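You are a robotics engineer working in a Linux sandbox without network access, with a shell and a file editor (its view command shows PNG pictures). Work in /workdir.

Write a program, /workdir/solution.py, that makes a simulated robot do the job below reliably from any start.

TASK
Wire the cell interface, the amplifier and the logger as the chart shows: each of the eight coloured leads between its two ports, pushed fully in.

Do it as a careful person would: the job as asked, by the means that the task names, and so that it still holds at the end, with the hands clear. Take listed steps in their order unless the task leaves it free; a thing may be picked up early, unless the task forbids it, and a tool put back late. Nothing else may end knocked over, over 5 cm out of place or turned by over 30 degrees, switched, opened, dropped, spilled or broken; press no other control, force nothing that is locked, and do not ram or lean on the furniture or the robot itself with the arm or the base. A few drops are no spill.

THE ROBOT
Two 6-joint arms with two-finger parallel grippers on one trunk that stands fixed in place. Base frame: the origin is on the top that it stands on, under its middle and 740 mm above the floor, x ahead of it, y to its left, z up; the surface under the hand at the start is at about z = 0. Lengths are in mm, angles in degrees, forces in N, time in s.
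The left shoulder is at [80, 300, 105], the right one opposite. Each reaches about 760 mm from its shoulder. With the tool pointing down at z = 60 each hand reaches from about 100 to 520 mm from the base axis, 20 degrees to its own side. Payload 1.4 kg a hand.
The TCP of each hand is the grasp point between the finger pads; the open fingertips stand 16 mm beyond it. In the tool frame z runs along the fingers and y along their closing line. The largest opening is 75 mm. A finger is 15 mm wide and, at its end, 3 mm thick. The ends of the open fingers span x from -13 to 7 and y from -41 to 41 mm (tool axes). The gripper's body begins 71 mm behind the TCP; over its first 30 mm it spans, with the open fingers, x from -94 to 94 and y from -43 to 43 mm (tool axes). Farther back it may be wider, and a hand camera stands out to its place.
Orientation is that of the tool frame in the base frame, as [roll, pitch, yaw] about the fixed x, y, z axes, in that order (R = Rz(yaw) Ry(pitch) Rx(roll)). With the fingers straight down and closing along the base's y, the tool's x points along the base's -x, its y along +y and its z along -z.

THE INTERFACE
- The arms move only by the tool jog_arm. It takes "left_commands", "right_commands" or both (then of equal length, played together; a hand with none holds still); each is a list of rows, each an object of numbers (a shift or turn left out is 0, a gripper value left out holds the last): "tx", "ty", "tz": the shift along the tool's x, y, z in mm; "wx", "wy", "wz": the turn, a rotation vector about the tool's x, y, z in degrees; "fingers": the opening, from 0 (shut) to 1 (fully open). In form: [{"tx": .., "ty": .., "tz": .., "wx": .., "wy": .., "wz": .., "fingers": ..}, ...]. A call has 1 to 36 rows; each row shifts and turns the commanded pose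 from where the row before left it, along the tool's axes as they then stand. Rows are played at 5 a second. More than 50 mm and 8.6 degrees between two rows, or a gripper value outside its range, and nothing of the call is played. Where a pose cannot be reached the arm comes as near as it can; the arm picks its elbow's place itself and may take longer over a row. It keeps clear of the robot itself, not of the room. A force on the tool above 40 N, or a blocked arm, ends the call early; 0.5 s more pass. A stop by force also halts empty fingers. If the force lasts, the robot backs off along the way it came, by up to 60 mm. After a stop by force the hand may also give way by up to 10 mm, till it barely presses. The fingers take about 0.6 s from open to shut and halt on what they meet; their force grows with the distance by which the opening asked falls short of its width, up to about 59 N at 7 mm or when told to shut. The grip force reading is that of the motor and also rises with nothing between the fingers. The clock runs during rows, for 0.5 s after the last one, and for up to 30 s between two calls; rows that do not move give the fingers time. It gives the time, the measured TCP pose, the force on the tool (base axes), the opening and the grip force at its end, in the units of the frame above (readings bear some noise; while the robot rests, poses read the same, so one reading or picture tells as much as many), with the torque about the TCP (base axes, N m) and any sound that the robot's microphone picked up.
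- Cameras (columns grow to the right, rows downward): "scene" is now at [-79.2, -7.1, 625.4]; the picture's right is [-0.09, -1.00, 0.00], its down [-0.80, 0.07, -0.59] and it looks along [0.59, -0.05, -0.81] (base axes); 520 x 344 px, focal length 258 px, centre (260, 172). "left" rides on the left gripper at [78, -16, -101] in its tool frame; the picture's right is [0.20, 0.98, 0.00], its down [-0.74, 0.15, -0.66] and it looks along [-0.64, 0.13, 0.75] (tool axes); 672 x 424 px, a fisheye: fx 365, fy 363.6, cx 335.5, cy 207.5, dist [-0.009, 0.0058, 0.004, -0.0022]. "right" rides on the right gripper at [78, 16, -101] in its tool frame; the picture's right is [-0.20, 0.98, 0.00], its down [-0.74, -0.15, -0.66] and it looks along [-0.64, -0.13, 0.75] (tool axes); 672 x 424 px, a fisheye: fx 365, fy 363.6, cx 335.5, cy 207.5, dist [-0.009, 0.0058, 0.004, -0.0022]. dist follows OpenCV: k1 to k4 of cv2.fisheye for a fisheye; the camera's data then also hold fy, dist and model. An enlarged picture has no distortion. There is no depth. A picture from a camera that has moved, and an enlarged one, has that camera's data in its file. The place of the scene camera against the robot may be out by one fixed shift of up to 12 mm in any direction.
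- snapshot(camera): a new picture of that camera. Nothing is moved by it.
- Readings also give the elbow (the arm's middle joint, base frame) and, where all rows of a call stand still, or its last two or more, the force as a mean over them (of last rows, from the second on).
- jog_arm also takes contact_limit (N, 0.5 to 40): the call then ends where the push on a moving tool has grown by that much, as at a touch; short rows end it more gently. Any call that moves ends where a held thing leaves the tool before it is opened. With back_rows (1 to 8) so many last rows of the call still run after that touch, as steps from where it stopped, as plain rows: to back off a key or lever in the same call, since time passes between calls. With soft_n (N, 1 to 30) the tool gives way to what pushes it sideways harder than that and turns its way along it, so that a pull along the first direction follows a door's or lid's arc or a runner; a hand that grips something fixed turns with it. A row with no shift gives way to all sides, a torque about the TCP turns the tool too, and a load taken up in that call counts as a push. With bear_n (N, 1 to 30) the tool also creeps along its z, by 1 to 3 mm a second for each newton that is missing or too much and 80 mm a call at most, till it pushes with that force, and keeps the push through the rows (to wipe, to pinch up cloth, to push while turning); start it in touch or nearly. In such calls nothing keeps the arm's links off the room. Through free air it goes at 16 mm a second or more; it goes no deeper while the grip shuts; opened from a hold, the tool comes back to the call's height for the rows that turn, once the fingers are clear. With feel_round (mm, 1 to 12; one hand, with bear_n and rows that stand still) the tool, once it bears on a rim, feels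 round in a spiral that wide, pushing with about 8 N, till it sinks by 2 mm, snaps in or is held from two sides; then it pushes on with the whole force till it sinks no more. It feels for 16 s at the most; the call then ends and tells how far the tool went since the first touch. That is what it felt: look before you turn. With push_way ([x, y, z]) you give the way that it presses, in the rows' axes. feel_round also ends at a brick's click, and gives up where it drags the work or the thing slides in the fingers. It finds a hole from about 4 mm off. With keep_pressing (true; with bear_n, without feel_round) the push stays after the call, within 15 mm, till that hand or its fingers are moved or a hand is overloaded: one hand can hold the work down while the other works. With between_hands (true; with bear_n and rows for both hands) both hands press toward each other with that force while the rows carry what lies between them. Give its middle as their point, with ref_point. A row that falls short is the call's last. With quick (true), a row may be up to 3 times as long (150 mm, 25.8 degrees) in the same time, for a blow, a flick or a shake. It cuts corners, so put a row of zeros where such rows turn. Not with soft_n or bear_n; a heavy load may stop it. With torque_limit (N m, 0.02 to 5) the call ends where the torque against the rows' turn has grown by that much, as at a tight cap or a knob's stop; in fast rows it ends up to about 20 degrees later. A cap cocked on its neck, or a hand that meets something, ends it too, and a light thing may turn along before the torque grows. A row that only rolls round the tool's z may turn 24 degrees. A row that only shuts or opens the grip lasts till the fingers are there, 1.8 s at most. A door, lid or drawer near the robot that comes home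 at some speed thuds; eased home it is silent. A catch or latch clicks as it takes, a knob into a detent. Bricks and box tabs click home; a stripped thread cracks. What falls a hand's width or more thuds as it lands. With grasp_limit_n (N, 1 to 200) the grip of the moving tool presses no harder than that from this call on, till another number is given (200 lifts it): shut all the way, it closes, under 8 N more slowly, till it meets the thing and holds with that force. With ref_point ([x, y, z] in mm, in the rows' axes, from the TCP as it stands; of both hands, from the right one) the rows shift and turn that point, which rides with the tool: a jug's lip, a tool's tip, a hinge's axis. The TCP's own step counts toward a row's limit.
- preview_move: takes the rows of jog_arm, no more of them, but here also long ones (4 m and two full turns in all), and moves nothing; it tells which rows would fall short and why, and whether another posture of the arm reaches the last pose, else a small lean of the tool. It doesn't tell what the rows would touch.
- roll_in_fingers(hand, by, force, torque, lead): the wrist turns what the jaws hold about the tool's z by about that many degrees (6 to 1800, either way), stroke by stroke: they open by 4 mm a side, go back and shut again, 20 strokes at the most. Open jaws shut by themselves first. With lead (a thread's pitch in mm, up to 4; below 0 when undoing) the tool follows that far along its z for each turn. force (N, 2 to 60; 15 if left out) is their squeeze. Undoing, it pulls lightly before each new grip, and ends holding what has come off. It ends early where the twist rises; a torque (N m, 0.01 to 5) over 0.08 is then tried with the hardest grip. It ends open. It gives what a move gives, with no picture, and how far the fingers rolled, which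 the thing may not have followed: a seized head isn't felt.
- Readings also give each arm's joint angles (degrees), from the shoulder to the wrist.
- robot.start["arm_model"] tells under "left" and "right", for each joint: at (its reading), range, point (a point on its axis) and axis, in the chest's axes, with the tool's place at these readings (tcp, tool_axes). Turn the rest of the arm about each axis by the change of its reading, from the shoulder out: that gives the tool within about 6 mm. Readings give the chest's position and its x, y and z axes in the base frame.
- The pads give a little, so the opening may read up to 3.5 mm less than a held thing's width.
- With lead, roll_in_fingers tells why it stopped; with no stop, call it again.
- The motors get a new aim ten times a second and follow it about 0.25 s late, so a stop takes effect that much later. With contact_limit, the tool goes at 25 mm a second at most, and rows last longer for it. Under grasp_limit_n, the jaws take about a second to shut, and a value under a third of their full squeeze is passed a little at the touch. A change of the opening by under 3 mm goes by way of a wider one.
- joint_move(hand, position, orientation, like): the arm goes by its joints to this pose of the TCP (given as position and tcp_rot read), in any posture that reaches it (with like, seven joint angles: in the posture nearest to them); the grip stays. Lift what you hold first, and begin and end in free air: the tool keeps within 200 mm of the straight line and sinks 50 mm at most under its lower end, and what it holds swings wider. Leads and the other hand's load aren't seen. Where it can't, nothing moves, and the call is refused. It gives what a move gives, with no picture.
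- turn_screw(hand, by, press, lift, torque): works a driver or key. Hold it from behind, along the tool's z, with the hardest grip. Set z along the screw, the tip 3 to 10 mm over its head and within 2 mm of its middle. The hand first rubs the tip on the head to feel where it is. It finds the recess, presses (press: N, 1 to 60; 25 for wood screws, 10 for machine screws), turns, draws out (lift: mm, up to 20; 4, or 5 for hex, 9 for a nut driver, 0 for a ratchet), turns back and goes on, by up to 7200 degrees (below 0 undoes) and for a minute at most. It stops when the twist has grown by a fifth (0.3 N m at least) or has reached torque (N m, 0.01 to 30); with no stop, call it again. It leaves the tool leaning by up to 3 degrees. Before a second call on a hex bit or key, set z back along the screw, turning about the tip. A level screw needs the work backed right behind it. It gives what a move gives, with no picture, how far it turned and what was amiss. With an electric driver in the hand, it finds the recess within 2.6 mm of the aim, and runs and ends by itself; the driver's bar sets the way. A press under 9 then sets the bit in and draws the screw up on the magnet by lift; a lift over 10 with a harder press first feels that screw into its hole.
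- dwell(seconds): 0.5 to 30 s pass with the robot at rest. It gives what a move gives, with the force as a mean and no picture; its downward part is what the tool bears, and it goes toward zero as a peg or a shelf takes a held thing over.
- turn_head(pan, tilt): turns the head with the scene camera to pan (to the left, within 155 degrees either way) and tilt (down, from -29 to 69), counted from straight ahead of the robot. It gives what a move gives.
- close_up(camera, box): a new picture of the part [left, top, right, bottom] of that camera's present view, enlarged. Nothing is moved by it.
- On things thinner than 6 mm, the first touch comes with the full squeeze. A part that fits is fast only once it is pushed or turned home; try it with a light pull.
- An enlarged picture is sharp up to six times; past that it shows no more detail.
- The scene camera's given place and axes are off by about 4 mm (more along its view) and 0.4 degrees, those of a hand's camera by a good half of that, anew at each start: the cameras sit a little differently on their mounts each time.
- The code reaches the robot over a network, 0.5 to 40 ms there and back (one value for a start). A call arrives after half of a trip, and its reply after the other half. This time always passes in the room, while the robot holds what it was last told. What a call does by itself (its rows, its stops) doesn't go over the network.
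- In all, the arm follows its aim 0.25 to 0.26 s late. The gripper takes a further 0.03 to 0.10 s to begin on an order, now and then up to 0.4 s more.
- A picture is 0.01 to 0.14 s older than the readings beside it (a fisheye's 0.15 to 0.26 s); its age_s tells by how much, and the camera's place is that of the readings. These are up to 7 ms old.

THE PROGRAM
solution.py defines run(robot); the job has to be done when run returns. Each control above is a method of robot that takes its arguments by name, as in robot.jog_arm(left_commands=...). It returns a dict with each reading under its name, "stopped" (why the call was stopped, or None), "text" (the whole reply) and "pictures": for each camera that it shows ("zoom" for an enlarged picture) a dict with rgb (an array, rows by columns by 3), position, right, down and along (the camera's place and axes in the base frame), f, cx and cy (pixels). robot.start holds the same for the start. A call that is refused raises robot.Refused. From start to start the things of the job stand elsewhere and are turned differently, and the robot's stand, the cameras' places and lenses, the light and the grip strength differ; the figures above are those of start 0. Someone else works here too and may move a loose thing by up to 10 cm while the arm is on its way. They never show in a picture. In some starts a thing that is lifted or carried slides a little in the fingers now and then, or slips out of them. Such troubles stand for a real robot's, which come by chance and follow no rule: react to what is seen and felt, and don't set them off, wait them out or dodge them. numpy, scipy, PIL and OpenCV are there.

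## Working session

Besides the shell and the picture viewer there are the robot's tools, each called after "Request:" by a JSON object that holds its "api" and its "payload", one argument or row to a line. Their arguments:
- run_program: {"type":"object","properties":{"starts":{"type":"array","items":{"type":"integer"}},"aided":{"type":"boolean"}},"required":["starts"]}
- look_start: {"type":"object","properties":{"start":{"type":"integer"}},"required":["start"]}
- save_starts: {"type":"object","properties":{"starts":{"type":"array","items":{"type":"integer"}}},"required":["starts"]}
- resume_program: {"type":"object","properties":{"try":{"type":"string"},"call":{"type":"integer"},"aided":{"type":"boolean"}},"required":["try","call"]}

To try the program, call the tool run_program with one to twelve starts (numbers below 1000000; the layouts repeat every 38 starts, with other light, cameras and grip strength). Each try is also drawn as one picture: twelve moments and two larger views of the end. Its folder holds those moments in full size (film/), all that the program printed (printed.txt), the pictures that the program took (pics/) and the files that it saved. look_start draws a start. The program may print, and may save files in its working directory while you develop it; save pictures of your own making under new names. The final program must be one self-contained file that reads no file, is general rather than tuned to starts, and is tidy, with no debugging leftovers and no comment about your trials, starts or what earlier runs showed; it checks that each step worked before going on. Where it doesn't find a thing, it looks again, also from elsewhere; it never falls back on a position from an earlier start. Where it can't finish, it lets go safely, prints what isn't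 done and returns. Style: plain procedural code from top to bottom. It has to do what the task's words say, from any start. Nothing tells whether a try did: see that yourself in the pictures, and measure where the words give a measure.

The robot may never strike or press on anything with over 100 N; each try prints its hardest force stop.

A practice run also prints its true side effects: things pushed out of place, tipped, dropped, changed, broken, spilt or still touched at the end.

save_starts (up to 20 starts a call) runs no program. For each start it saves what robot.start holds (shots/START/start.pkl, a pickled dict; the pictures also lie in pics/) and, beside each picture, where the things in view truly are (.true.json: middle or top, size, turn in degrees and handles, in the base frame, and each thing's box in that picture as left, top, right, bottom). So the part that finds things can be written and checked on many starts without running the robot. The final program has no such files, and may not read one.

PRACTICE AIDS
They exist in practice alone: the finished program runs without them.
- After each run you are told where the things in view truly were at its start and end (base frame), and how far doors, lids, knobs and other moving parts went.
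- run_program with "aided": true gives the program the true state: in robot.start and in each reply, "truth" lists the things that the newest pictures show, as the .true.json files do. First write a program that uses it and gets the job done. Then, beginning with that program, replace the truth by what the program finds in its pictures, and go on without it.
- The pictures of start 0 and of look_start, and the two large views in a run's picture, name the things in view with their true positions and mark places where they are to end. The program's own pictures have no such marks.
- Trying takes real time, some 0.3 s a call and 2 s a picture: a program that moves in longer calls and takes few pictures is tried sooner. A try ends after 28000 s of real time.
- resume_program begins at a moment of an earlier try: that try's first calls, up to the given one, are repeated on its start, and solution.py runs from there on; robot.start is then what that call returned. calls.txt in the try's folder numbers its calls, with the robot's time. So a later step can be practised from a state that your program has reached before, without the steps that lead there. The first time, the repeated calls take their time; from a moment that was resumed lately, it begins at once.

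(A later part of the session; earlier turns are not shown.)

```bash
cd /workdir && cat parts/p6_plan.py
```

```text
# ---------------------------------------------------------------- choosing the next step

PLUGGING_GRASPS = [(twist, LEAN) for twist in (0, 12, -12, 24, -24)]
ANY_GRASPS = [(twist + back, lean) for twist in (0, 14, -14, 28, -28) for lean in (LEAN, 22, 4) for back in (0, 180)]
CABLE_GRASPS = [(twist + back, lean) for twist in (0, 25, -25, 50, -50) for lean in (LEAN, 22, 4) for back in (0, 180)]
OUT_OF_REACH = 12   # the steps that are counted for a plug that no hand can take
HANGING = 8   # what a lead that hangs from a port counts, where a loose one counts 1


def stagings(job, blocks, port):
    """For each hand that can plug into a port, the pose before that port to which it brings the plug."""
    T, found = port_pose(job.belief, port), {}
    for hand, back in product(SIDE, (18, 12, 6)):
        outer, inner = (at_depth(T, *place) @ inverse(USUAL_GRIP) for place in ((-back - 6, 12), (FULL_DEPTH + 12, 0)))
        if reach_joints(job, hand, inner) is not None and fits(job, blocks, hand, [outer], hand_balls(hand, 24, None)):
            found.setdefault(hand, at_depth(T, -back, 12))
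    return found


def from_panels(job, points):
    """How far points lie in front of the rack."""
    beyond = [abs(apply(inverse(port_pose(job.belief, (box, 0))), points) - box_span(box).mean(0))
              - np.diff(box_span(box), axis=0) / 2 for box in range(3)]
    return np.linalg.norm(np.maximum(beyond, 0)[..., :2], axis=-1).min(0)


def anchor_of(job, colour):
    """The bend of a lead behind its plug that is already in; None if neither is."""
    return next((apply(seat_pose(job, port), BEND) for port in CHART[colour] if port in job.seated), None)


def from_anchor(case, point):
    return np.inf if case.anchor is None else np.linalg.norm(point - case.anchor)


def other_leads(job, table, colour):
    """A map of what is in the way. Leads that hang from a port count far more: one that is caught drags its box."""
    others = {name: lead for name, lead in table.leads.items() if name != colour}
    hanging = sum(lead * (name in job.seated.values()) for name, lead in others.items())
    eye, spots = table.view['pose'][:3, 3], TABLE - TABLE[0, 0]
    beneath = [sample(hanging, (spots + (TABLE - eye) * (z - HALF) / (eye[2] - z))[..., 1::-1])
               for z in range(3, 44, 5)]
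    lying = sum(table.masks[name] * cv2.dilate(lead, np.ones((31, 31))) for name, lead in others.items())
    return lying + HANGING * np.max(beneath, 0)


def under_fingers(others, plug, twist):
    """The values of a map along the pin of a plug, and where the fingers come down on it."""
    pin = apply(plug, points_of(np.arange(14, 33, 2), steps(3, 3), [0]))
    return on_table(others, np.r_[pin, apply(plug @ pose(turn(z=twist)), points_of(steps(12, 2), steps(18, 3), [0]))])


def hemmed_in(others, plug):
    """The share of the room for the fingers at a plug that hanging leads take up."""
    return (under_fingers(others, plug, 0) > HANGING / 2).mean()


def best_grasp(job, case, hand, plug, grasps):
    """The cost, twist and lean of the best grasp: clear of other leads, and unlike those that failed here.

    None if the hand has no room.
    """
    failed = [step.grasp for step in job.failed
              if step.hand == hand and np.linalg.norm(step.thing.pose[:3, 3] - plug[:3, 3]) < 20]
    costs = []
    for twist, lean in grasps:
        likeness = sum(0.6 + np.exp(-np.hypot(wrapped(twist - old[0]), lean - old[1]) / 25) for old in failed)
        costs.append((700 * under_fingers(case.others, plug, twist).mean() + 160 * likeness
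                      + 2 * abs(wrapped(twist, 90)) + 0.1 * abs(twist) + 0.3 * (LEAN - lean), twist, lean))
    return next((grasp for grasp in sorted(costs) if can_grasp(job, case.blocks, hand, plug, *grasp[1:])), None)


def unease(job, case, places, ahead=(0, 15)):
    """What it costs for a plug to lie at each of the places: other leads, the rack, the robot and the table's ends.

    ahead: how much farther on it may come to lie.
    """
    x, y, _ = middles = np.array([place[:3, 3] for place in places]).T
    crowd = np.mean([on_table(case.crowd, [apply(place, [far, 0, 0]) for place in places]) for far in ahead], axis=0)
    too_near = [110 - from_panels(job, middles.T), 190 - x, 190 - np.hypot(x - 60, abs(y) - 300),
                abs(y - job.wall - 600) - 440]
    return 600 * crowd + [3, 1.5, 2, 2] @ np.maximum(too_near, 0)


def place_round(pivot, way, distance):
    """The pose of the far plug of a lead that comes out of a port, bends at the pivot and runs off this way."""
    return level_pose([*pivot[:2], HALF] + distance * turn(z=way)[:, 0], np.sign(way) * min(abs(way) - 35, 100))


def laying_places(job, case, pivot):
    """Where a hand may lay the far plug of a lead that comes from the pivot, and the costs."""
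    sides, ways, distances = points_of([1, -1], np.arange(84, 156, 7), np.arange(165, 286, 30)).T
    places = [place_round(pivot, way, distance) for way, distance in zip(sides * ways, distances)]
    return places, unease(job, case, places) + np.maximum(0, 225 - distances)


def landing_places(job, case, first, second):
    """Where a lead that goes into its first port may let its far plug down, and the costs.

    The stiff lead sets the distance. On its way to the second port it should not cross itself before the camera.
    """
    pivot, on = apply(seat_pose(job, first), BEND), (seat_pose(job, second) - seat_pose(job, first))[1, 3]
    ways = points_of([1, -1], np.arange(84, 137, 4)).prod(1)
    places = [place_round(pivot, way, 183 + 0.8 * abs(way)) for way in ways]
    return places, unease(job, case, places, (-25, 0, 30)) + 250 * (ways * on < 0) * (abs(on) < 150)


def steps_to_go(job, blocks, plug, takers):
    """About how many steps it takes till one of the takers can take a plug at this pose for plugging."""
    for count, (hands, grasps) in enumerate(((takers, PLUGGING_GRASPS), (takers, ANY_GRASPS), (SIDE, ANY_GRASPS))):
        if any(can_grasp(job, blocks, hand, plug, *grasp) for grasp in grasps for hand in hands):
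            return count
    return OUT_OF_REACH


def best_place(job, blocks, places, costs, takers, step_cost, allowed):
    """The cost and the pose of the best allowed place, with step_cost for each further step that is to be expected."""
    costs, best = costs + job.chance.uniform(0, 5, len(places)), (np.inf, None)
    for index in costs.argsort():
        cost = costs[index] if costs[index] < best[0] and allowed(places[index]) else np.inf
        for off, ahead in ((0, 35), (-25, 10), (25, 10), (0, 0), (0, -25)):
            if cost < best[0]:
                likely = places[index] @ pose(turn(z=off), [ahead, off, 0])
                cost += step_cost / 5 * steps_to_go(job, blocks, likely, takers)
        if cost < best[0]:
            best = cost, places[index]
    return best


def can_lay(job, blocks, hand, grip, spot):
    T = spot @ inverse(grip)
    return fits(job, blocks, hand, [T, hover(T)], hand_balls(hand, 28, None), 10)


def can_land(job, hand, landing):
    """Whether a hand can let the far end of a lead down at this pose."""
    x, y, _ = apply(landing, [60, 0, 0])
    return (150 < np.hypot(x - 60, y - 300 * SIDE[hand]) < 580 and x > 140 and abs(y - job.wall - 600) < 540
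            and from_panels(job, [landing[:3, 3]])[0] > 60)


def new_step(cost, hand, thing, grasp, goal, pick=pick_plug, port=None, landing=None, low=False):
    """A hand picks a thing and takes it to the pose goal: high or low over the table, and from there into a port."""
    return SimpleNamespace(cost=cost + grasp[0] + 800 * max(0, 1.65 - thing.score), hand=hand, thing=thing,
                           grasp=grasp[1:], goal=goal, pick=pick, port=port, landing=landing, low=low)


def snared(job, case, plug):
    """Whether a plug lies among hanging leads, so that one of them may get between the fingers."""
    return hemmed_in(case.others, plug.pose) > 0.2 and job.moves[case.colour] < 4


def best_landing(job, case, port, hand):
    """The cost and the pose of the best place for the far plug, if a hand takes the first one to this port."""
    if case.anchor is not None:
        return 0, None
    second, = set(case.ports) - {port}
    return best_place(job, case.blocks, *landing_places(job, case, port, second), case.ports[second], 300,
                      lambda T: can_land(job, hand, T))


def plugging_steps(job, case):
    """The ways to take a plug straight to one of its ports."""
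    for plug, (port, hand) in product(case.plugs, case.landings):
        grasp = None if snared(job, case, plug) else best_grasp(job, case, hand, plug.pose, PLUGGING_GRASPS)
        if grasp is not None:
            cost, landing = case.landings[port, hand]
            yield new_step(cost - case.least, hand, plug, grasp, case.ports[port][hand], port=port, landing=landing)


def moving_steps(job, case):
    """The ways to take a plug up only to lay it, or the lead's other end, where it can be taken for plugging.

    A snared plug is only shifted a little.
    """
    other_end, moves = pose(turn(z=180), [-SPAN - 80, 0, 0]), job.moves[case.colour]
    for plug, hand in product(case.plugs, SIDE):
        grasp, low = best_grasp(job, case, hand, plug.pose, ANY_GRASPS), snared(job, case, plug)
        if grasp is None:
            continue
        grip = grip_after(plug.pose, grasp[1], grasp_pose(plug.pose, *grasp[1:]))
        flown = case.anchor is None and not low
        if low:
            places = [shifted(plug.pose, 40 * turn(z=way)[:, 0]) for way in range(0, 360, 30)]
            costs = unease(job, case, places) / 3
        elif flown:
            places = [level_pose([x, y, HALF], side * heading) for x, y, side, heading
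                      in points_of([190, 230, 270], steps(400, 50), [1, -1], [90, 75])]
            costs = unease(job, case, places) + 0.5 * unease(job, case, [T @ other_end for T in places])
        else:
            places, costs = laying_places(job, case, case.anchor)

        def allowed(goal):
            return ((case.anchor is None or np.linalg.norm(apply(goal, BEND) - case.anchor) < SPAN - 15)
                    and (not flown or can_land(job, hand, goal @ other_end))
                    and can_lay(job, case.blocks, hand, grip, goal))

        for end in [np.eye(4), other_end] if flown else [np.eye(4)]:
            cost, place = best_place(job, case.blocks, places, costs, case.takers, 50 if low else 500 * (1 + moves),
                                     lambda T: allowed(T @ end))
            if place is not None:
                yield new_step(cost + 100 * moves, hand, plug, grasp, place @ end, low=low,
                               landing=place @ end @ other_end if flown else None)


def loose_ends(case):
    """The points of a lead that are in view and nearest to its loose plugs."""
    points = TABLE[case.lead > 0]
    ends = [np.median(points, 0) if case.anchor is None else case.anchor]
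    for _ in case.ports:
        distances = np.linalg.norm(points - ends[-1], axis=1)
        ends.append(points[np.argmax(distances * (distances < SPAN + 120))])
    return ends[1:]


def pinches(case, end):
    """Poses on a cable where it lies free on the table, headed toward one end of it and not far from there."""
    points = TABLE[case.lead > 0]
    lengths = np.linalg.norm(points - end, axis=1)
    for index in lengths.argsort()[:np.sum(lengths < 190):70]:
        cable = cable_at(case.lead, level_pose(points[index], bearing(end - points[index])))
        if cable is not None and not hemmed_in(case.others, cable) and from_anchor(case, points[index]) > 110:
            yield cable


def drawing_steps(job, case):
    """The ways to draw a plug into the open by its cable."""
    if not case.lead.any() or job.moves[case.colour] > 7:
        return
    for end in loose_ends(case):
        for cable, hand in product(pinches(case, end), SIDE):
            grasp, length = best_grasp(job, case, hand, cable, CABLE_GRASPS), np.linalg.norm(end - cable[:3, 3])
            goals = [shifted(cable, far * turn(z=way)[:, 0]) for far, way in product((70, 130), range(0, 360, 24))]
            goals = [goal for goal in goals if np.linalg.norm(end - goal[:3, 3]) > length + 35
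                     and from_anchor(case, goal[:3, 3]) <= from_anchor(case, cable[:3, 3])]
            if grasp is None or not goals:
                continue
            grip = inverse(grasp_pose(cable, *grasp[1:])) @ cable
            places = [level_pose(goal[:3, 3], bearing(end - goal[:3, 3])) @ pose(place=[length, 0, 0])
                      for goal in goals]

            def goal_for(place):
                return pose(cable[:3, :3], apply(place, [-length, 0, 0]))

            costs = unease(job, case, places) / 3 + unease(job, case, goals) / 6
            cost, place = best_place(job, case.blocks, places, costs, case.takers, 20, lambda T: all(
                can_lay(job, case.blocks, hand, grip, spot) for spot in (goal_for(T), (goal_for(T) + cable) / 2)))
            if place is not None:
                yield new_step(cost + 100 * job.moves[case.colour] + length / 2, hand,
                               SimpleNamespace(colour=case.colour, pose=cable, score=2), grasp, goal_for(place),
                               pick=pick_cable, low=True)


def far_end_of(case, plug):
    """About where the bend at the other end of a plug's lead is."""
    if case.anchor is not None:
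        return case.anchor
    if len(case.plugs) == 2 and case.plugs[1].score > 1.55:
        return apply(case.plugs[case.plugs[0] is plug].pose, BEND)
    ways = np.r_[TABLE[case.lead > 0], [apply(plug.pose, BEND)]] - plug.pose[:3, 3]
    distances = np.linalg.norm(ways, axis=1)
    farthest = np.argmax(distances * (distances < SPAN + 110))
    return plug.pose[:3, 3] + ways[farthest] * max(0.88, 220 / distances[farthest])


def case_of(job, table, searched, colour):
    """All that bears on the next step with a lead. Its takers are the hands that can well plug it in."""
    blocks, others = obstacles(job), other_leads(job, table, colour)
    ports = {port: stagings(job, blocks, port) for port in CHART[colour] if port not in job.seated}
    case = SimpleNamespace(colour=colour, lead=table.leads[colour], plugs=find_plugs(job, searched, colour),
                           anchor=anchor_of(job, colour), ports=ports, blocks=blocks, others=others,
                           crowd=cv2.GaussianBlur(others, (0, 0), 22))
    for plug in case.plugs:
        plug.flanked = under_fingers(others, plug.pose, 0).mean() > 0.02
    case.landings = {(port, hand): best_landing(job, case, port, hand) for port in ports for hand in ports[port]}
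    case.least = min((cost for cost, _ in case.landings.values()), default=0)
    case.takers = sorted({hand for (_, hand), (cost, _) in case.landings.items() if cost <= case.least + 500})
    return case


def turns_of(job, table):
    """For each unfinished lead, a cost that sets its turn.

    One that is begun or was moved comes first, then those nearest to the rack, where the finished ones will hang.
    One that lies across another goes before it, since it would be rolled away.
    """
    turns = {colour: 150 * job.failures[colour] for colour in unfinished(job)}
    loose = [colour for colour in turns if anchor_of(job, colour) is None]
    for colour in loose:
        ahead = np.average(TABLE[..., 0], weights=table.leads[colour] + 1e-9)
        turns[colour] += 1000 if job.moves[colour] else 4000 - 5 * ahead
    for lower, upper in permutations(loose, 2):
        if lies_under(table, lower, upper):
            turns[lower] += 250
            turns[upper] -= 250
    return turns


def choose_step(job, table, searched):
    """The best step, with the plugs taken from the map searched; None if there is none."""
    turns, best = turns_of(job, table), SimpleNamespace(cost=np.inf)
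    for colour in sorted(turns, key=turns.get):
        if turns[colour] > best.cost:
            break
        case = case_of(job, table, searched, colour)
        to_go = min([OUT_OF_REACH] + [steps_to_go(job, case.blocks, plug.pose, case.takers) for plug in case.plugs])
        drawing = -700 if to_go == OUT_OF_REACH else 1500 if case.anchor is None else 700
        for extra, ways in ((0, plugging_steps), (0 if to_go else 200, moving_steps), (drawing, drawing_steps)):
            least = turns[colour] + case.least + extra
            for step in ways(job, case) if least < best.cost else ():
                step.cost += least + job.chance.uniform(0, 1 + 60 * job.failures[colour])
                step.case, best = case, min(best, step, key=lambda step: step.cost)
    return best if best.cost < np.inf else None


# ---------------------------------------------------------------- the job

# The looks that calibrate an arm: the port, the tool's heading and lean, and the camera's distance.
SIGHTS = {'left': [((INTERFACE, 3), -10, 42, 290), ((INTERFACE, 2), 0, 35, 270), ((INTERFACE, 0), 35, 42, 190),
                   ((AMPLIFIER, 1), -40, 30, 190), ((AMPLIFIER, 3), 0, 45, 190)],
          'right': [((AMPLIFIER, 4), 15, 42, 290), ((LOGGER, 0), 0, 35, 250), ((LOGGER, 0), -30, 42, 190),
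                    ((AMPLIFIER, 6), 40, 30, 190), ((AMPLIFIER, 3), 0, 45, 190)]}


def get_ready(job):
    """Lifts both arms out of the head's view, and finds the cameras' mounts, the wall and the boxes."""
    for hand in SIDE:
        raised = tool_pose(job.aim[hand][:3, 3] + [-20, 0, 65], 0, 20)
        path = sweep(hand, [joints_for(hand, job.aim[hand]), joints_for(hand, raised), RAISED], 42)
        play(job, hand, [forward(hand, q) for q in path], 48, FULL_OPENING)
        measure_mount(job, hand)
        play(job, hand, [forward(hand, q) for q in sweep(hand, [RAISED, PARKED], 42)], 48)
    for view in head_views(job):
        boxes = find_boxes(view)
        if boxes:
            break
    else:
        raise Trouble('the three boxes were not found')
    for box, T in boxes.items():
        place_box(job, box, T)
    for box, T in boxes.items():
        seen, information, _ = fit_edges(view, T, disc_outline(range(PORTS[box])), (4, 3, 2, 2), (15, 15, 15, 1, 1, 5))
        learn(job, view, (box, 0), seen, information)
    job.wall = find_wall(view)


def calibrate(job, hand):
    """Looks at ports from several postures, the first from afar, to learn how the arm is off its readings."""
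    first = True
    for port, heading, lean, distance in SIGHTS[hand]:
        ahead = np.array([78, 0, -101]) + distance * np.array([-0.39, 0, 0.92])
        T = tool_pose(port_pose(job.belief, port)[:3, 3], heading, lean) @ pose(place=-ahead)
        if not fits(job, obstacles(job), hand, [T], hand_balls(hand, 0, None), 25):
            continue
        try:
            travel(job, hand, [T], 0)
            picture = hand_view(job, hand, ahead, 200 if first else 160)
            seen = sight_port(job, picture, port, port_pose(job.belief, port), 39 if first else 10, least=0.7)
            learn(job, picture, port, *seen[:2])
            first = False
        except Trouble as trouble:
            print(f'calibrating the {hand} arm: {trouble}')
    park(job, hand)
    if first:
        raise Trouble(f'the {hand} hand does not see the panels')


def withdraw(job, hand):
    """Opens the fingers, lifts the hand clear and parks it."""
    if job.reply[hand + '_gripper_width'] < 20:
        set_fingers(job, hand, 24)
    job.grip[hand] = None
    for lift, outward in ((0, 0), (20, -10), (0, 50), (40, -20), (40, 50), (60, -30)):
        try:
            T = where(job, hand)
            shift = turn(z=outward_of(hand, T[:3, 3])) @ [outward, 0, lift]
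            if outward or T[2, 3] < 80:
                move(job, hand, [shifted(hover(T), shift)], 14, rest=0, free=False)
            park(job, hand)
            break
        except Trouble as trouble:
            print(f'parking the {hand} arm: {trouble}')
    else:
        raise Trouble(f'the {hand} arm cannot be parked')
    while job.lessons:
        learn(job, *job.lessons.pop())


def put_back(job, step, pivot):
    """Lays the held plug at a free place, or else on the table close by.

    One that may have a hanging lead between the fingers goes back to where it came from.
    """
    hand, case, blocks, spot = step.hand, step.case, obstacles(job), step.thing.pose
    if not hemmed_in(case.others, spot):
        spot = best_place(job, blocks, *laying_places(job, case, pivot), case.takers, 300,
                          lambda T: can_lay(job, blocks, hand, job.grip[hand], T))[1]
    if spot is not None:
        with suppress(Trouble):
            if not step.low:
                bring(job, hand, spot, pivot)
            return lay_down(job, hand, spot)
    held = where(job, hand) @ job.grip[hand]
    for back, share in points_of([0, 30, 60, 100, 150], [1, 0.5, 0]):
        spot = level_pose([held[0, 3] - back, held[1, 3], HALF], share * heading_of(held))
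        if can_lay(job, blocks, hand, job.grip[hand], spot) and from_panels(job, [spot[:3, 3]])[0] > 70:
            with suppress(Trouble):
                travel(job, hand, [hover(spot @ inverse(job.grip[hand]))])
                return lay_down(job, hand, spot)


def do_step(job, step):
    colour, hand, pivot = step.case.colour, step.hand, far_end_of(step.case, step.thing)
    try:
        step.pick(job, hand, step.thing, *step.grasp)
        if not step.low:
            bring(job, hand, step.goal, pivot, step.landing)
        pivot = pivot if step.landing is None else apply(step.landing, BEND)
        if step.port is None:
            lay_down(job, hand, step.goal)
            job.moves[colour] += 1
            job.failures[colour] += 0.3
        else:
            carry(job, hand, [step.goal], 12)
            seat(job, hand, colour, step.port)
            make_sure(job, hand, step.port)
            job.moves[colour] = job.failures[colour] = 0
    except Trouble as trouble:
        print(f'{colour} lead: {trouble}')
        job.failures[colour] += 1
        job.failed.append(step)
        if job.grip[hand] is not None and holds_plug(job, hand):
            put_back(job, step, pivot)
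    withdraw(job, hand)


def check_ports(job):
    """Looks at every port once more, and mends what has come loose."""
    blocks = obstacles(job)
    hands = {port: min(stagings(job, blocks, port) or SIDE, key=lambda hand: -SIDE[hand] * seat_pose(job, port)[1, 3])
             for port in job.seated}
    for hand in SIDE:
        for port in sorted(port for port in hands if hands[port] == hand):
            try:
                make_sure(job, hand, port)
            except Trouble as trouble:
                print(f'checking port {port}: {trouble}')
                withdraw(job, hand)
        withdraw(job, hand)


def search_by_hand(job, table):
    """Lets the hands look over the table bit by bit; returns the best step with a plug that they see, or None."""
    found = []
    for hand, side in SIDE.items():
        for spot in points_of([170, 280], side * np.arange(60, 500, 140), [HALF]):
            with suppress(Trouble):
                picture = look_down(job, hand, spot, outward_of(hand, spot) / 2, 260, FULL_OPENING, 160)
                found.append(choose_step(job, table, map_leads(job, picture)))
        withdraw(job, hand)
    return min(filter(None, found), key=lambda step: step.cost, default=None)


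def wire(job):
    """Does one step after the other till all leads are in, or till no step is left or too many have failed."""
    for _ in range(60):
        table = survey(job)
        if not unfinished(job):
            check_ports(job)
            if not unfinished(job):
                return
            continue
        step = choose_step(job, table, table) or search_by_hand(job, table)
        if step is None or len(job.failed) > 24:
            return
        do_step(job, step)


def run(robot):
    start = robot.start
    job = SimpleNamespace(robot=robot, reply=start, aim={hand: read_pose(start, hand) for hand in SIDE},
                          belief=np.zeros(len(FIRST_DOUBT)), doubt=np.diag(np.square(FIRST_DOUBT)), lessons=[],
                          wall=None, seated={}, checked=set(), grip=dict.fromkeys(SIDE), snapped=False, engaged=False,
                          missed=[], failed=[], failures=Counter(), moves=Counter(), chance=np.random.default_rng(1))
    job.given_mount = {hand: inverse(job.aim[hand]) @ given_pose(start['pictures'][hand]) for hand in SIDE}
    job.mount = dict(job.given_mount)
    try:
        get_ready(job)
        for hand in SIDE:
            calibrate(job, hand)
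        wire(job)
    except (Trouble, robot.Refused) as trouble:
        print('stopped:', trouble)
    undone = [colour for colour, ports in CHART.items() if not job.checked.issuperset(ports)]
    print('not done, or not seen to be fully in: ' + ', '.join(undone) if undone else 'all eight leads are fully in')
```

```bash
cd /workdir && cat parts/p1_geometry.py parts/p2_edges.py
```

```text
from collections import Counter
from contextlib import suppress
from itertools import permutations, product
from types import SimpleNamespace

import cv2
import numpy as np
from scipy.ndimage import percentile_filter
from scipy.spatial.transform import Rotation

# Lengths are in mm, angles in degrees, poses are 4x4 matrices.

# The chart: the two ports of each lead, as (box, place counted from the left).
INTERFACE, AMPLIFIER, LOGGER = 0, 1, 2
CHART = {
    'red': [(INTERFACE, 0), (AMPLIFIER, 1)],      # FX - 2
    'orange': [(INTERFACE, 1), (AMPLIFIER, 0)],   # FY - 1
    'yellow': [(INTERFACE, 2), (AMPLIFIER, 3)],   # FZ - 4
    'green': [(INTERFACE, 3), (AMPLIFIER, 2)],    # MX - 3
    'blue': [(INTERFACE, 4), (AMPLIFIER, 5)],     # MY - 6
    'purple': [(INTERFACE, 5), (AMPLIFIER, 4)],   # MZ - 5
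    'white': [(AMPLIFIER, 6), (LOGGER, 0)],       # OUT - IN
    'black': [(AMPLIFIER, 7), (LOGGER, 1)],       # SYNC - TRIG
}

HUES = {'red': 33, 'orange': 56, 'yellow': 78, 'green': 162, 'blue': 249, 'purple': 306}

# A box's frame sits in its first port, with x into the box and z up.
PORTS, BOX_HEIGHT, BOX_DEPTH = (6, 8, 2), (84, 94, 84), 125
PITCH, PORT_Z, DISC, PANEL_RIM = 32.0, 41.0, 12.07, 25.0

# A plug's frame sits in the middle of its square body, with x toward the pin.
HALF, TIP, COLLAR, TAIL = 7.0, 29.7, 16.0, -21.0
FULL_DEPTH = TIP - COLLAR
HOME_DEPTH = 11.3                # a pin that is deeper than this has passed the port's catch
BEND = np.array([-50.0, 0, 0])   # the stiff cable runs straight to about here
SPAN = 277.0                     # a lead's length between the bends at its two ends

# The arms. Joint angles are counted alike for both, from the base to the wrist.
SIDE = {'left': 1, 'right': -1}
UPPER_ARM, FOREARM, FOREARM_BEND, WRIST = 264.0, 252.24, 13.76, 74.0
WRIST_TO_TCP = np.array([44.2, 0.0, 166.7])
JOINT_LOW = np.array([-140, -84, 12, -84, -82, -114.0])
JOINT_HIGH = np.array([140, 110, 168, 84, 82, 114.0])
STIFFNESS = np.array([225, 225, 300, 15, 13, 13]) * 1000.0   # of the soft joints, in N mm a radian
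RAISED, PARKED = np.array([[0, -38, 100, 13, 0, 0.0], [0, -36, 92, -34, 0, 0]])
FINGER = [(7, 16, 3), (-5, 16, 3), (7, -12, 7), (-31, -12, 7), (7, -56, 25), (-52, -34, 16)]   # x, z, thickness
FULL_OPENING = 75.0
LEAN = 42   # with this lean the fingers clear a panel and the camera clears the table


class Trouble(Exception):
    """A step did not work; the hand withdraws and the scene is looked at anew."""


# ---------------------------------------------------------------- geometry

def turn(x=0.0, y=0.0, z=0.0):
    """Rotation matrix of a rotation vector."""
    return cv2.Rodrigues(np.radians([x, y, z]))[0]


def pose(rotation=np.eye(3), place=(0, 0, 0)):
    T = np.eye(4)
    T[:3, :3], T[:3, 3] = rotation, place
    return T


def inverse(T):
    return pose(T[:3, :3].T, -T[:3, :3].T @ T[:3, 3])


def apply(T, points):
    return np.asarray(points) @ T[:3, :3].T + T[:3, 3]


def from_vector(v):
    return pose(turn(*v[3:]), v[:3])


def to_vector(T):
    return np.r_[T[:3, 3], Rotation.from_matrix(T[:3, :3]).as_rotvec(degrees=True)]


def shifted(T, shift):
    return pose(T[:3, :3], T[:3, 3] + shift)


def wrapped(angle, half=180):
    return (angle + half) % (2 * half) - half


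def level_pose(place, heading):
    return pose(turn(z=heading), place)


def bearing(way):
    return np.degrees(np.arctan2(way[1], way[0]))


def heading_of(T):
    return bearing(T[:, 0])


def tool_pose(place, heading, lean):
    """Fingers down, their tips leaning forward along the heading, the camera behind."""
    return pose(turn(z=heading) @ turn(y=180 - lean), place)


def links(hand, q):
    """Shoulder, elbow, end of the forearm, wrist point, and the pose of the tool."""
    angles = np.radians([q[1], q[1] + q[2] - FOREARM_BEND, q[1] + q[2] + q[3]])
    lengths = np.array([UPPER_ARM, FOREARM, WRIST])
    out = np.cumsum(np.r_[20, lengths * np.sin(angles)])
    up = np.cumsum(np.r_[105, lengths * np.cos(angles)])
    swing = turn(z=q[0])
    points = np.c_[out, 0 * out, up] @ swing.T + [60, 300 * SIDE[hand], 0]
    R = swing @ turn(y=q[1] + q[2] + q[3]) @ turn(x=q[4]) @ turn(z=q[5])
    return points, pose(R, points[3] + R @ WRIST_TO_TCP)


def forward(hand, q):
    return links(hand, q)[1]


def jacobian(hand, q, point):
    """How a point of the tool moves with each joint, in mm a radian."""
    points, T = links(hand, q)
    across = turn(z=q[0])[:, 1]
    axes = np.array([[0, 0, 1], across, across, across, T[:3, :3] @ turn(z=-q[5])[:, 0], T[:3, 2]])
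    return np.cross(axes, apply(T, point) - np.array([[60, 300 * SIDE[hand], 0], *points, points[3]])).T


def joints_for(hand, T):
    """Joint angles for a tool pose; the elbow is straight where the pose is too far off."""
    w = T[:3, 3] - T[:3, :3] @ WRIST_TO_TCP - [60, 300 * SIDE[hand], 105]
    swing = bearing(w)
    M = turn(z=-swing) @ T[:3, :3]
    pitch = np.arctan2(M[0, 2], M[2, 2]) % (2 * np.pi)
    out, up = np.hypot(w[0], w[1]) - 20 - WRIST * np.sin(pitch), w[2] - WRIST * np.cos(pitch)
    bend = np.arccos(np.clip((out ** 2 + up ** 2 - UPPER_ARM ** 2 - FOREARM ** 2)
                             / (2 * UPPER_ARM * FOREARM), -1, 1))
    shoulder = np.degrees(np.arctan2(out, up)
                          - np.arctan2(FOREARM * np.sin(bend), UPPER_ARM + FOREARM * np.cos(bend)))
    elbow = np.degrees(bend) + FOREARM_BEND
    return np.array([swing, shoulder, elbow, np.degrees(pitch) - shoulder - elbow,
                     np.degrees(np.arcsin(np.clip(-M[1, 2], -1, 1))),
                     np.degrees(np.arctan2(M[1, 0], M[1, 1]))])


def outward_of(hand, point):
    """The heading from the base of an arm to a point."""
    return bearing([point[0] - 60, point[1] - 300 * SIDE[hand]])


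def read_pose(reply, hand):
    return pose(Rotation.from_euler('xyz', reply[hand + '_tcp_rot'], degrees=True).as_matrix(),
                reply[hand + '_position'])


def grid_of(*axes):
    return np.stack(np.meshgrid(*axes, indexing='ij'), -1).astype(float)


def points_of(*axes):
    return grid_of(*axes).reshape(-1, len(axes))


def steps(reach, step):
    return np.arange(-round(reach / step), round(reach / step) + 1) * step


def box_span(box):
    """The lowest and the highest corner of a box, in its frame."""
    return np.array([[0, -PANEL_RIM - PITCH * (PORTS[box] - 1), -PORT_Z],
                     [BOX_DEPTH, PANEL_RIM, BOX_HEIGHT[box] - PORT_Z]])


# ---------------------------------------------------------------- matching shapes to pictures

def given_pose(picture):
    return pose(np.array([picture['right'], picture['down'], picture['along']]).T, picture['position'])


def pixels(picture, points):
    """Where points show in an undistorted picture, whose camera stands at picture['pose']."""
    local = apply(inverse(picture['pose']), points)
    return local[..., :2] / np.maximum(local[..., 2:], 1.0) * picture['f'] + [picture['cx'], picture['cy']]


def sample(image, at):
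    at = np.asarray(at, np.float32)
    return cv2.remap(image, at[..., 0], at[..., 1], cv2.INTER_LINEAR)


def crop(picture, point, half):
    left, top = np.maximum(pixels(picture, point) - half, 0).astype(int)
    return dict(picture, rgb=picture['rgb'][top:top + 2 * half, left:left + 2 * half],
                cx=picture['cx'] - left, cy=picture['cy'] - top)


def silhouettes(picture, solids):
    """1 where the picture shows one of the convex solids, each given by its corners."""
    mask = np.zeros(picture['rgb'].shape[:2], np.uint8)
    for corners in solids:
        cv2.fillConvexPoly(mask, cv2.convexHull(pixels(picture, corners).clip(-9999, 9999).astype(np.int32)), 1)
    return mask


def logarithm(picture, blur):
    return cv2.GaussianBlur(np.log(picture['rgb'].astype(np.float32) + 8), (0, 0), blur)


def edge_field(picture, blur, crisp=False):
    """The way across the edge at each pixel, as a vector at twice its angle; short if it is faint.

    With crisp, smooth shading does not count as an edge.
    """
    (gx, gy), (wx, wy) = [[cv2.Sobel(image, -1, k, 1 - k) / 8 for k in (1, 0)]
                          for image in (logarithm(picture, blur), logarithm(picture, 2.5 * blur))]
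    field = np.dstack([(gx * gx - gy * gy).sum(2), (2 * gx * gy).sum(2)])
    field /= np.linalg.norm(field, axis=2, keepdims=True) + (0.03 / blur) ** 2
    if crisp:
        field *= np.clip(2 - 2 * (gx * wx + gy * wy).sum(2) / ((gx * gx + gy * gy).sum(2) + 1e-9), 0, 1)[..., None]
    return field


def normals_in(picture, points, tangents):
    along = pixels(picture, points + 0.1 * tangents) - pixels(picture, points)
    along /= np.linalg.norm(along, axis=-1, keepdims=True) + 1e-9
    return np.stack([along[..., 1], -along[..., 0]], -1)


def edge_scores(picture, field, T, outline, shifts):
    """How well an outline at the pose T lies on the picture's edges, for each of the shifts."""
    points, tangents = apply(T, outline[0]), outline[1] @ T[:3, :3].T
    across = normals_in(picture, points + shifts.mean(0), tangents)
    wanted = np.c_[across[:, 0] ** 2 - across[:, 1] ** 2, 2 * across[:, 0] * across[:, 1]]
    found = sample(field, pixels(picture, points + shifts[:, None]))
    return np.maximum(np.einsum('spk,pk->sp', found, wanted), 0).mean(1)


def fit_edges(picture, start, outline, reaches, give, dark=False):
    """Moves a pose till its outline lies on the edges. give: how far it may be off, in its own axes.

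    With dark, only edges count that are darker on the inside.
    Returns the pose, the information that the picture holds about it, and the share of the outline found.
    """
    image, (points, tangents) = logarithm(picture, 1.0), outline
    firmness, moved = np.diag(1 / np.square(give)), np.zeros(6)
    for reach in reaches:
        T = start @ from_vector(moved)
        at = pixels(picture, apply(T, points))
        across = normals_in(picture, apply(T, points), tangents @ T[:3, :3].T)
        offsets = steps(reach + 1, 0.5)
        lines = sample(image, at[:, None] + offsets[:, None] * across[:, None])
        rise, offsets = lines[:, 2:] - lines[:, :-2], offsets[2:-2]
        slope = np.linalg.norm(np.maximum(rise, 0) if dark else rise, axis=2)
        before, here, after = slope[:, :-2], slope[:, 1:-1], slope[:, 2:]
        peaks = np.sqrt(here) * ((here >= before) & (here >= after)) * np.exp(-(offsets / reach) ** 2)
        best = (np.arange(len(at)), peaks.argmax(1))
        bend = np.minimum(before[best] - 2 * here[best] + after[best], -1e-6)
        target = (at * across).sum(1) + offsets[best[1]] + 0.25 * (before[best] - after[best]) / bend
        inside = np.all((at > reach + 2) & (at < np.array(image.shape[1::-1]) - reach - 3), 1)
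        seen = inside & (peaks[best] > 0) & (here[best] > 0.012)
        for _ in range(3):
            misses = np.array([(pixels(picture, apply(start @ from_vector(moved + nudge), points)) * across).sum(1)
                               - target for nudge in np.r_[np.zeros((1, 6)), 0.01 * np.eye(6)]])
            miss, slopes = misses[0], (misses[1:] - misses[0]) / 0.01
            weight = 0.5 * seen / (1 + (miss / max(0.7, reach / 3)) ** 2) ** 2
            information = (slopes * weight) @ slopes.T
            moved -= np.linalg.solve(information + firmness, slopes @ (weight * miss) + firmness @ moved)
    return start @ from_vector(moved), information, np.mean(seen & (abs(miss) < 1)) / max(inside.mean(), 0.2)


def disc_outline(places, dots=40):
    """Points on the rims of the discs at these places in a row, and the rims' directions there."""
    angle = np.tile(np.arange(dots) * 2 * np.pi / dots, len(places))
    middle = -PITCH * np.repeat(places, dots)
    return (np.c_[0 * angle, middle + DISC * np.cos(angle), DISC * np.sin(angle)],
            np.c_[0 * angle, -np.sin(angle), np.cos(angle)])


def behind_body(points, eye):
    """Which points a plug's body hides from the eye; all in the plug's frame."""
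    way = eye - points
    way /= np.linalg.norm(way, axis=1, keepdims=True)
    walls = (np.array([[[-10.5, -6.6, -6.6]], [[10.0, 6.6, 6.6]]]) - points) / (way + 1e-9)
    return walls.max(0).min(1) > np.maximum(walls.min(0).max(1), 0)


def plug_outline(eye, spacing):
    """Points on the edges of a plug that show from the eye, and the edges' directions there."""
    profile = np.array([(-12, 0), (-12, 5), (-10, HALF), (10, HALF), (11.2, 5.8), (11.2, 0)])
    rise = np.diff(profile, axis=0)
    sides = [turn(x=90 * k) for k in range(4)]
    facing = [[(R.T @ eye - [x, 0, half]) @ [-dh, 0, dx] > 0 for (x, half), (dx, dh) in zip(profile, rise)]
              for R in sides]
    edges = []
    for k, R in enumerate(sides):
        for i, (x, half) in enumerate(profile[1:-1], 1):
            if facing[k][i - 1] or facing[k][i]:
                edges.append((R @ [x, -half, half], R @ [x, half, half]))
            if i < 4 and (facing[k][i] or facing[k - 1][i]):
                edges.append((R @ [x, half, half], R @ profile[i + 1, [0, 1, 1]]))
    aside = np.array([0, -eye[2], eye[1]]) / np.hypot(eye[1], eye[2])
    for x0, r0, x1, r1 in ((TAIL, 2.9, -12, 4.3), (11.2, 6, COLLAR, 6), (COLLAR, 1.75, TIP - 2, 1.75)):
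        edges += [([x0, 0, 0] + sign * r0 * aside, [x1, 0, 0] + sign * r1 * aside) for sign in (1, -1)]
    points, tangents = [], []
    for a, b in edges:
        length = np.linalg.norm(b - a)
        count = round(length * np.linalg.norm(np.cross(b - a, eye)) / length / np.linalg.norm(eye) / spacing)
        points += [a + (b - a) * (k + 0.5) / count for k in range(count)]
        tangents += [(b - a) / length] * count
    shown = ~behind_body(np.array(points), eye)
    return np.array(points)[shown], np.array(tangents)[shown]


def eye_of(picture, T):
    return apply(inverse(T), picture['pose'][:3, 3])


def colour_masks(rgb, ground):
    """For each lead, where a picture has its colour; ground is the colour of the bare table."""
    ratio = (rgb + np.float32(1)) / (ground + np.float32(1))
    red, green, blue = ratio[..., 0], ratio[..., 1], ratio[..., 2]
    a, b, light = 0.866 * (red - green), (red + green) / 2 - blue, ratio.max(2)
    hue, vivid = np.degrees(np.arctan2(b, a)), np.hypot(a, b) / light
    masks = {colour: (vivid > 0.28) & (abs(wrapped(hue - middle)) < (11 if middle < 90 else 25))
             for colour, middle in HUES.items()}
    masks['white'] = (vivid < 0.22) & (light > 1.17)
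    masks['black'] = (vivid < 0.3) & (light < 0.6)
    return masks


def colour_scores(picture, mask, T, shifts):
    """How well a plug at T fits a mask, for each shift: filled body and tail, bare pin and flanks."""
    body = points_of(steps(8, 4), steps(5, 5), steps(5, 5))
    tail = points_of([-14, -17, -20, -23], [0], [0])
    pin = points_of([14, 17, 20, 23], [0], [0])
    flanks = points_of(steps(8, 4), [-10, 10], [-3, 3])
    scores = 0
    for points, weight in ((body, 1.0), (tail, 0.25), (pin, -0.25), (flanks, -0.3)):
        points = points if points is body else points[~behind_body(points, eye_of(picture, T))]
        if len(points):
            scores = scores + weight * sample(mask, pixels(picture, apply(T, points) + shifts[:, None])).mean(1)
    return scores


def search_plug(picture, field, mask, poses, shifts, spacing=2.0):
    """Each of the poses with its best shift, as (score, pose), the best first. mask may be None."""
    found = []
    for T in poses:
        scores = edge_scores(picture, field, T, plug_outline(eye_of(picture, T), spacing), shifts)
        if mask is not None:
            scores = scores + colour_scores(picture, mask, T, shifts)
        found.append((scores.max(), shifted(T, shifts[scores.argmax()])))
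    return sorted(found, key=lambda pair: -pair[0])
```

```bash
cd /workdir && cat dev/debug.py dev/data.py dev/sub.py tmp/col.py; cat dev/build.sh
```

```text
# ======== development only ========
import pickle, time, traceback, os, sys
np.set_printoptions(precision=1, suppress=True, linewidth=220)
_LOG = open('log.txt', 'w'); _N = [0]; _JOB = [None]; _CALLS = [0]; _STEP=[0]; _LAST=[None]
def _log(*a):
    job = _JOB[0]
    print('[%d t%.0f]' % (_CALLS[0], job.reply['t'] if job else 0), *a, file=_LOG, flush=True)
def _save(tag, im):
    _N[0] += 1
    cv2.imwrite('d%04d_s%02d_%s.jpg' % (_N[0], _STEP[0], tag), np.ascontiguousarray(im[..., ::-1]), [1, 88])
def _dots(im, picture, P, col):
    for u in pixels(picture, P).clip(-999, 9999): cv2.circle(im, (int(round(u[0] * 4)), int(round(u[1] * 4))), 4, col, -1, shift=2)
def _wrap(name):
    def deco(f):
        g = globals()[name]
        globals()[name] = lambda *a, **k: f(g, *a, **k)
    return deco
_print = print
def print(*a, **k):
    _print(*a, **k)
    if 'file' not in k: _log('>>>', *a)
@_wrap('fit_edges')
def _(g, picture, start, outline, *a, **k):
    r = g(picture, start, outline, *a, **k); _LAST[0] = r[2]; _OUT[0] = apply(r[0], outline[0])
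    return r
_OUT = [None]; _PICS = []
def _mark(P, v): _PICS[-1].setdefault('fits', []).append((P, v))
def _plug(picture, T): return apply(T, plug_outline(eye_of(picture, T), 0.6)[0])
@_wrap('fit_plug')
def _(g, job, picture, *a):
    r = g(job, picture, *a)
    if r[0] > picture.get('score', 0): picture['score'] = r[0]; picture['plug'] = r[1]
    return r
def _flush():
    while _PICS:
        p = _PICS.pop(0); im = (p['rgb'] * min(3, 110 / np.median(p['rgb']))).clip(0, 255).astype(np.uint8)
        if 'plug' in p: p.setdefault('fits', []).append((_plug(p, p['plug']), p['score']))
        for P, share in p.get('fits', []): _dots(im, p, P[::2], (0, 255, 0))
        cv2.putText(im, '%d %s %s' % (p['call'], p['by'], ' '.join('%.2f' % s for _, s in p.get('fits', []))), (5, 660), 0, 1.1, (255, 255, 0), 2)
        _save(p['by'], im)
        pickle.dump({k: v for k, v in p.items() if k not in ('rgb', 'fits')}, open('d%04d.pkl' % _N[0], 'wb'))
@_wrap('hand_view')
def _(g, job, hand, point, half):
    _flush(); p = g(job, hand, point, half); by = sys._getframe(2).f_code.co_name
    p['by'] = sys._getframe(3).f_code.co_name if by == 'look_down' else by; p['call'] = _CALLS[0]; _PICS.append(p)
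    return p
def _keep(name, args):
    _PICS[-1].setdefault('args', []).append((name, args, {k: v for k, v in vars(_JOB[0]).items() if k in ('belief', 'mount', 'wall')} | {'seated': dict(_JOB[0].seated), 'reply': {k: v for k, v in _JOB[0].reply.items() if 'width' in k}}))
@_wrap('sight_port')
def _(g, job, picture, port, expected, reach, plugs=(), least=0.4):
    _keep('sight_port', (port, expected, reach, plugs))
    r = g(job, picture, port, expected, reach, plugs, least); _mark(apply(r[0], disc_outline(np.arange(PORTS[port[0]]) - port[1])[0]), r[2]); _LAST[0] = picture['pshare'] = r[2]
    if reach > 6: _log('  port', port, 'off', to_vector(inverse(port_pose(job.belief, port)) @ r[0]), 'share %.2f' % r[2])
    return r
@_wrap('sight_lying_plug')
def _(g, job, picture, plug):
    _keep('sight_lying_plug', (plug,))
    try: return g(job, picture, plug)
    finally: _log('  lying off', to_vector(inverse(plug.pose) @ picture['plug']), 'score %.2f' % picture['score'])
@_wrap('sight_held_plug')
def _(g, job, picture, grip):
    _keep('sight_held_plug', (grip,))
    T = g(job, picture, grip); _HELD[0] = _LAST[0]; _mark(_OUT[0], _LAST[0])
    return T
_HELD = [0]
@_wrap('sight_both')
def _(g, job, hand, port, last, reach):
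    grip = job.grip[hand]; r = g(job, hand, port, last, reach)
    _log('  tip', r[1], 'rot', to_vector(inverse(r[0]) @ where(job, hand) @ job.grip[hand])[3:], 'slip', to_vector(inverse(grip) @ job.grip[hand])[[0, 1, 2, 4]], 'sh %.2f %.2f' % (_HELD[0], _LAST[0]))
    return r
@_wrap('press')
def _(g, job, hand, seen, depth, force, pace=6):
    g(job, hand, seen, depth, force, pace); y = job.reply; r = 'snap' in str(y.get('heard'))
    v = inverse(seen) @ where(job, hand) @ job.grip[hand]
    _log('  PRESS', depth, force, 'SNAP' if r else '', 'read', apply(v, [TIP, 0, 0]), to_vector(v)[3:], 'F', np.array(y[hand + '_ft_force']) @ seen[:3, :3])
    return r
_MAX = [99]
@_wrap('do_step')
def _(g, *a):
    g(*a); _MAX[0] -= 1
    if not _MAX[0]: survey(a[0]); raise Trouble('enough')
@_wrap('inspect')
def _(g, job, hand, port):
    r = g(job, hand, port); _log('  seated', port, 'depth %.2f' % r[1], 'score %.2f' % _PICS[-1].get('score', 0))
    return r
@_wrap('grasp')
def _(g, job, hand, plug, twist, lean, gap):
    try: g(job, hand, plug, twist, lean, gap)
    finally: _log('  shut', job.reply[hand + '_gripper_width'], 'off', to_vector(inverse(grasp_pose(plug, twist, lean, gap)) @ where(job, hand))[:3], 'z %.1f' % plug[2, 3])
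@_wrap('learn')
def _(g, job, picture, *a):
    _JOB[0] = job; g(job, picture, *a)
@_wrap('measure_mount')
def _(g, job, hand):
    _JOB[0] = job; g(job, hand); _log('mount', hand, job.mount[hand][:3, 3] - job.given_mount[hand][:3, 3])
@_wrap('calibrate')
def _(g, job, hand, *a):
    g(job, hand, *a); _log('belief', hand, job.belief[ARM_AT[hand]:][:18], 'scene', job.belief[36:42], 'boxes', job.belief[42:], 'wall', job.wall)
@_wrap('table_view')
def _(g, job):
    _flush(); _STEP[0] += 1; call = _CALLS[0]; v = g(job)
    im = sample(v['rgb'], pixels(v, TABLE))[::-1, ::-1]
    _save('top', (im * min(3, 110 / np.median(im))).clip(0, 255).astype(np.uint8))
    cv2.imwrite('view%02d.jpg' % _STEP[0], v['rgb'][..., ::-1], [1, 97])
    pickle.dump(dict(view={k: x for k, x in v.items() if k != 'rgb'}, job={k: x for k, x in vars(job).items() if k not in ('robot', 'reply', 'lessons', 'failed')}, call=call, step=_STEP[0]), open('view%02d.pkl' % _STEP[0], 'wb'))
    return v
_FOUND = []
@_wrap('find_plugs')
def _(g, *a):
    r = g(*a); _FOUND.extend(r); return r
@_wrap('choose_step')
def _(g, job, table, searched):
    _FOUND.clear(); t = time.process_time(); s = g(job, table, searched)
    _log('== step', _STEP[0], 'seated', len(job.seated), 'plugs', ' '.join('%s(%.0f,%.0f,%.0f|%.2f)' % (p.colour[:3], *p.pose[:2, 3], heading_of(p.pose), p.score) for p in _FOUND))
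    if s: _log('   -> s%d' % _STEP[0], s.thing.colour, s.thing.pose[:2, 3].round(), round(heading_of(s.thing.pose)), s.hand, 'grasp', *s.grasp, 'cost %.0f' % s.cost, 'port %s' % (s.port,) if s.port else ('DRAW' if s.pick is pick_cable else 'SHIFT' if s.low else 'MOVE') + ' to %s %.0f' % (s.goal[:2, 3], heading_of(s.goal)), 'land %.0f %.0f %.0f' % (*s.landing[:2, 3], heading_of(s.landing)) if s.landing is not None else '', 'cpu %.1f' % (time.process_time() - t))
    return s
@_wrap('settle')
def _(g, job, hand, aim):
    before = trailing(job, hand); by = sys._getframe(1).f_code.co_name
    g(job, hand, aim)
    if by == 'play' or trailing(job, hand) > 1.5: _log('  settle', by, '%.1f -> %.1f' % (before, trailing(job, hand)))
class _Robot:
    def __init__(self, robot): self.r = robot
    def __getattr__(self, name):
        f = getattr(self.r, name)
        if name in ('start', 'Refused'): return f
        def call(**k):
            _CALLS[0] += 1; r = f(**k)
            if r.get('heard') and 'snap' != str(r['heard']): _log('HEARD', r['heard'])
            if name == 'jog_arm' and ('short' in r['text'] or 'reach' in r['text']): _log('TEXT', [l for l in r['text'].split('\n') if 'short' in l or 'reach' in l])
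            if name == 'jog_arm' and _FLY[0] and 0:
                cv2.imwrite('fly%04d_s%02d.jpg' % (_CALLS[0], _STEP[0]), self.r.snapshot(camera='scene')['pictures']['scene']['rgb'][..., ::-1]); _CALLS[0] += 1
            if 'feel_round' in k: _log('FEEL', str(r['stopped'])[:90])
            if name == 'jog_arm' and r['stopped'] and 'feel_round' not in k: _log('STOP', r['stopped'][:110])
            return r
        return call
@_wrap('run')
def _(g, robot):
    t = time.time()
    try: g(_Robot(robot))
    except Exception: _log(traceback.format_exc()); raise
    finally:
        _flush(); _log('end; real %.0f s, cpu %.0f s' % (time.time() - t, time.process_time()), 'boxes', _JOB[0].belief[42:])
@_wrap('place_box')
def _(g, job, box, T):
    if job.wall is not None: _log('BOX MOVED', box, to_vector(inverse(port_pose(job.belief, (box, 0))) @ T))
    g(job, box, T)
_FLY = [False]
@_wrap('bring')
def _(g, job, hand, goal, pivot, landing=None):
    _FLY[0] = landing is not None; _log('  bring pivot', pivot)
    try: g(job, hand, goal, pivot, landing)
    finally: _FLY[0] = False
@_wrap('lay_down')
def _(g, job, hand, spot):
    _log('  lay down, width', job.reply[hand + '_gripper_width']); g(job, hand, spot)
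import sys,glob,pickle,os,json
sys.path.insert(0,'/workdir/dev')
from util import *
from types import SimpleNamespace
def parts():
    g={}; exec(''.join(open(f).read() for f in sorted(glob.glob('/workdir/parts/p*.py'))),g); return g
def pictures(run,by=None):
    """debug pictures of a run with their raw rgb"""
    zs={}
    for f in glob.glob(run+'/pics/*_zoom.json'):
        j=json.load(open(f)); zs.setdefault((tuple(np.round(j['position'],1)),tuple(np.round(j['along'],3))),[]).append(f[:-5]+'.png')
    out=[]; used={}
    for f in sorted(glob.glob(run+'/d*.pkl')):
        p=pickle.load(open(f,'rb'))
        if by and p['by'] not in by: continue
        key=(tuple(np.round(p['position'],1)),tuple(np.round(p['along'],3)))
        if key not in zs: continue
        p['file']=sorted(zs[key])[0]; p['run']=run; out.append(p)
    return out
def rgb(p):
    p['rgb']=cv2.imread(p['file'])[...,::-1].copy(); return p
def bright(im,to=110): return (im*min(4,to/np.median(im))).clip(0,255).astype(np.uint8)
def sub(f,a,b):
    f='/workdir/parts/'+{'1':'p1_geometry','2':'p2_edges','3':'p3_belief','4':'p4_motion','5':'p5_handling','6':'p6_plan'}[str(f)]+'.py' if len(str(f))==1 else f
    s=open(f).read(); assert s.count(a)==1,(f,s.count(a),a); open(f,'w').write(s.replace(a,b))

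def between(f,a,b,new):
    import glob
    f=glob.glob('/workdir/parts/p%s_*.py'%f)[0]; s=open(f).read(); i=s.index(a); j=s.index(b,i) if b else len(s); open(f,'w').write(s[:i]+new+s[j:])
import sys,re; sys.path.insert(0,'/workdir/dev')
from dry import *
from multiprocessing import Pool
def one(run):
    cv2.setNumThreads(1); out=[]
    for p in pictures(run,['pick_plug']):
        if 'plug' not in p or 'args' not in p: continue
        plug=p['args'][0][1][0]; rgb(p)
        around = apply(plug.pose, points_of(steps(30, 5), [-25, -20, -15, 15, 20, 25], [-HALF]))
        ground = np.median(sample(p['rgb'], pixels(p, around)[None])[0], axis=0)
        body=sample(p['rgb'],pixels(p,apply(p['plug'],points_of(np.arange(-20,9,2),steps(2,2),steps(2,2))))[None])
        sh={c:float(m.mean()) for c,m in colour_masks(body,ground).items()}
        out.append((run,p['call'],plug.colour,p['score'],sh,p['file']))
    return out
if __name__=='__main__':
    runs=sorted(r for r in glob.glob('runs/0*') if int(r[5:8])>=45 and int(r[5:8])!=55)
    with Pool(2) as p: R=sum(p.map(one,runs,1),[])
    pickle.dump(R,open('tmp/col.pkl','wb')); print(len(R))
    for c in CHART:
        k=[r for r in R if r[2]==c and r[3]>=0.36]
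        print(c,len(k),'own',np.percentile([r[4][c] for r in k],[0,2,10,50]).round(2),'hues',np.percentile([max(v for n,v in r[4].items() if n!=c and n in HUES) for r in k],[90,98,100]).round(2),'white',np.percentile([r[4]['white'] for r in k],[90,98,100]).round(2),'black',np.percentile([r[4]['black'] for r in k],[90,98,100]).round(2))
    for r in R:
        if r[3]>=0.36 and max(r[4],key=r[4].get)!=r[2]: print(r[0],r[1],r[2],round(r[3],2),{k:round(v,2) for k,v in r[4].items() if v})
#!/bin/bash
cd /workdir
if [ "$1" = final ]; then cat parts/p*.py > solution.py; else cat parts/p*.py dev/debug.py $1 > solution.py; fi
python -c "import ast;ast.parse(open('solution.py').read())" && wc -l solution.py
```

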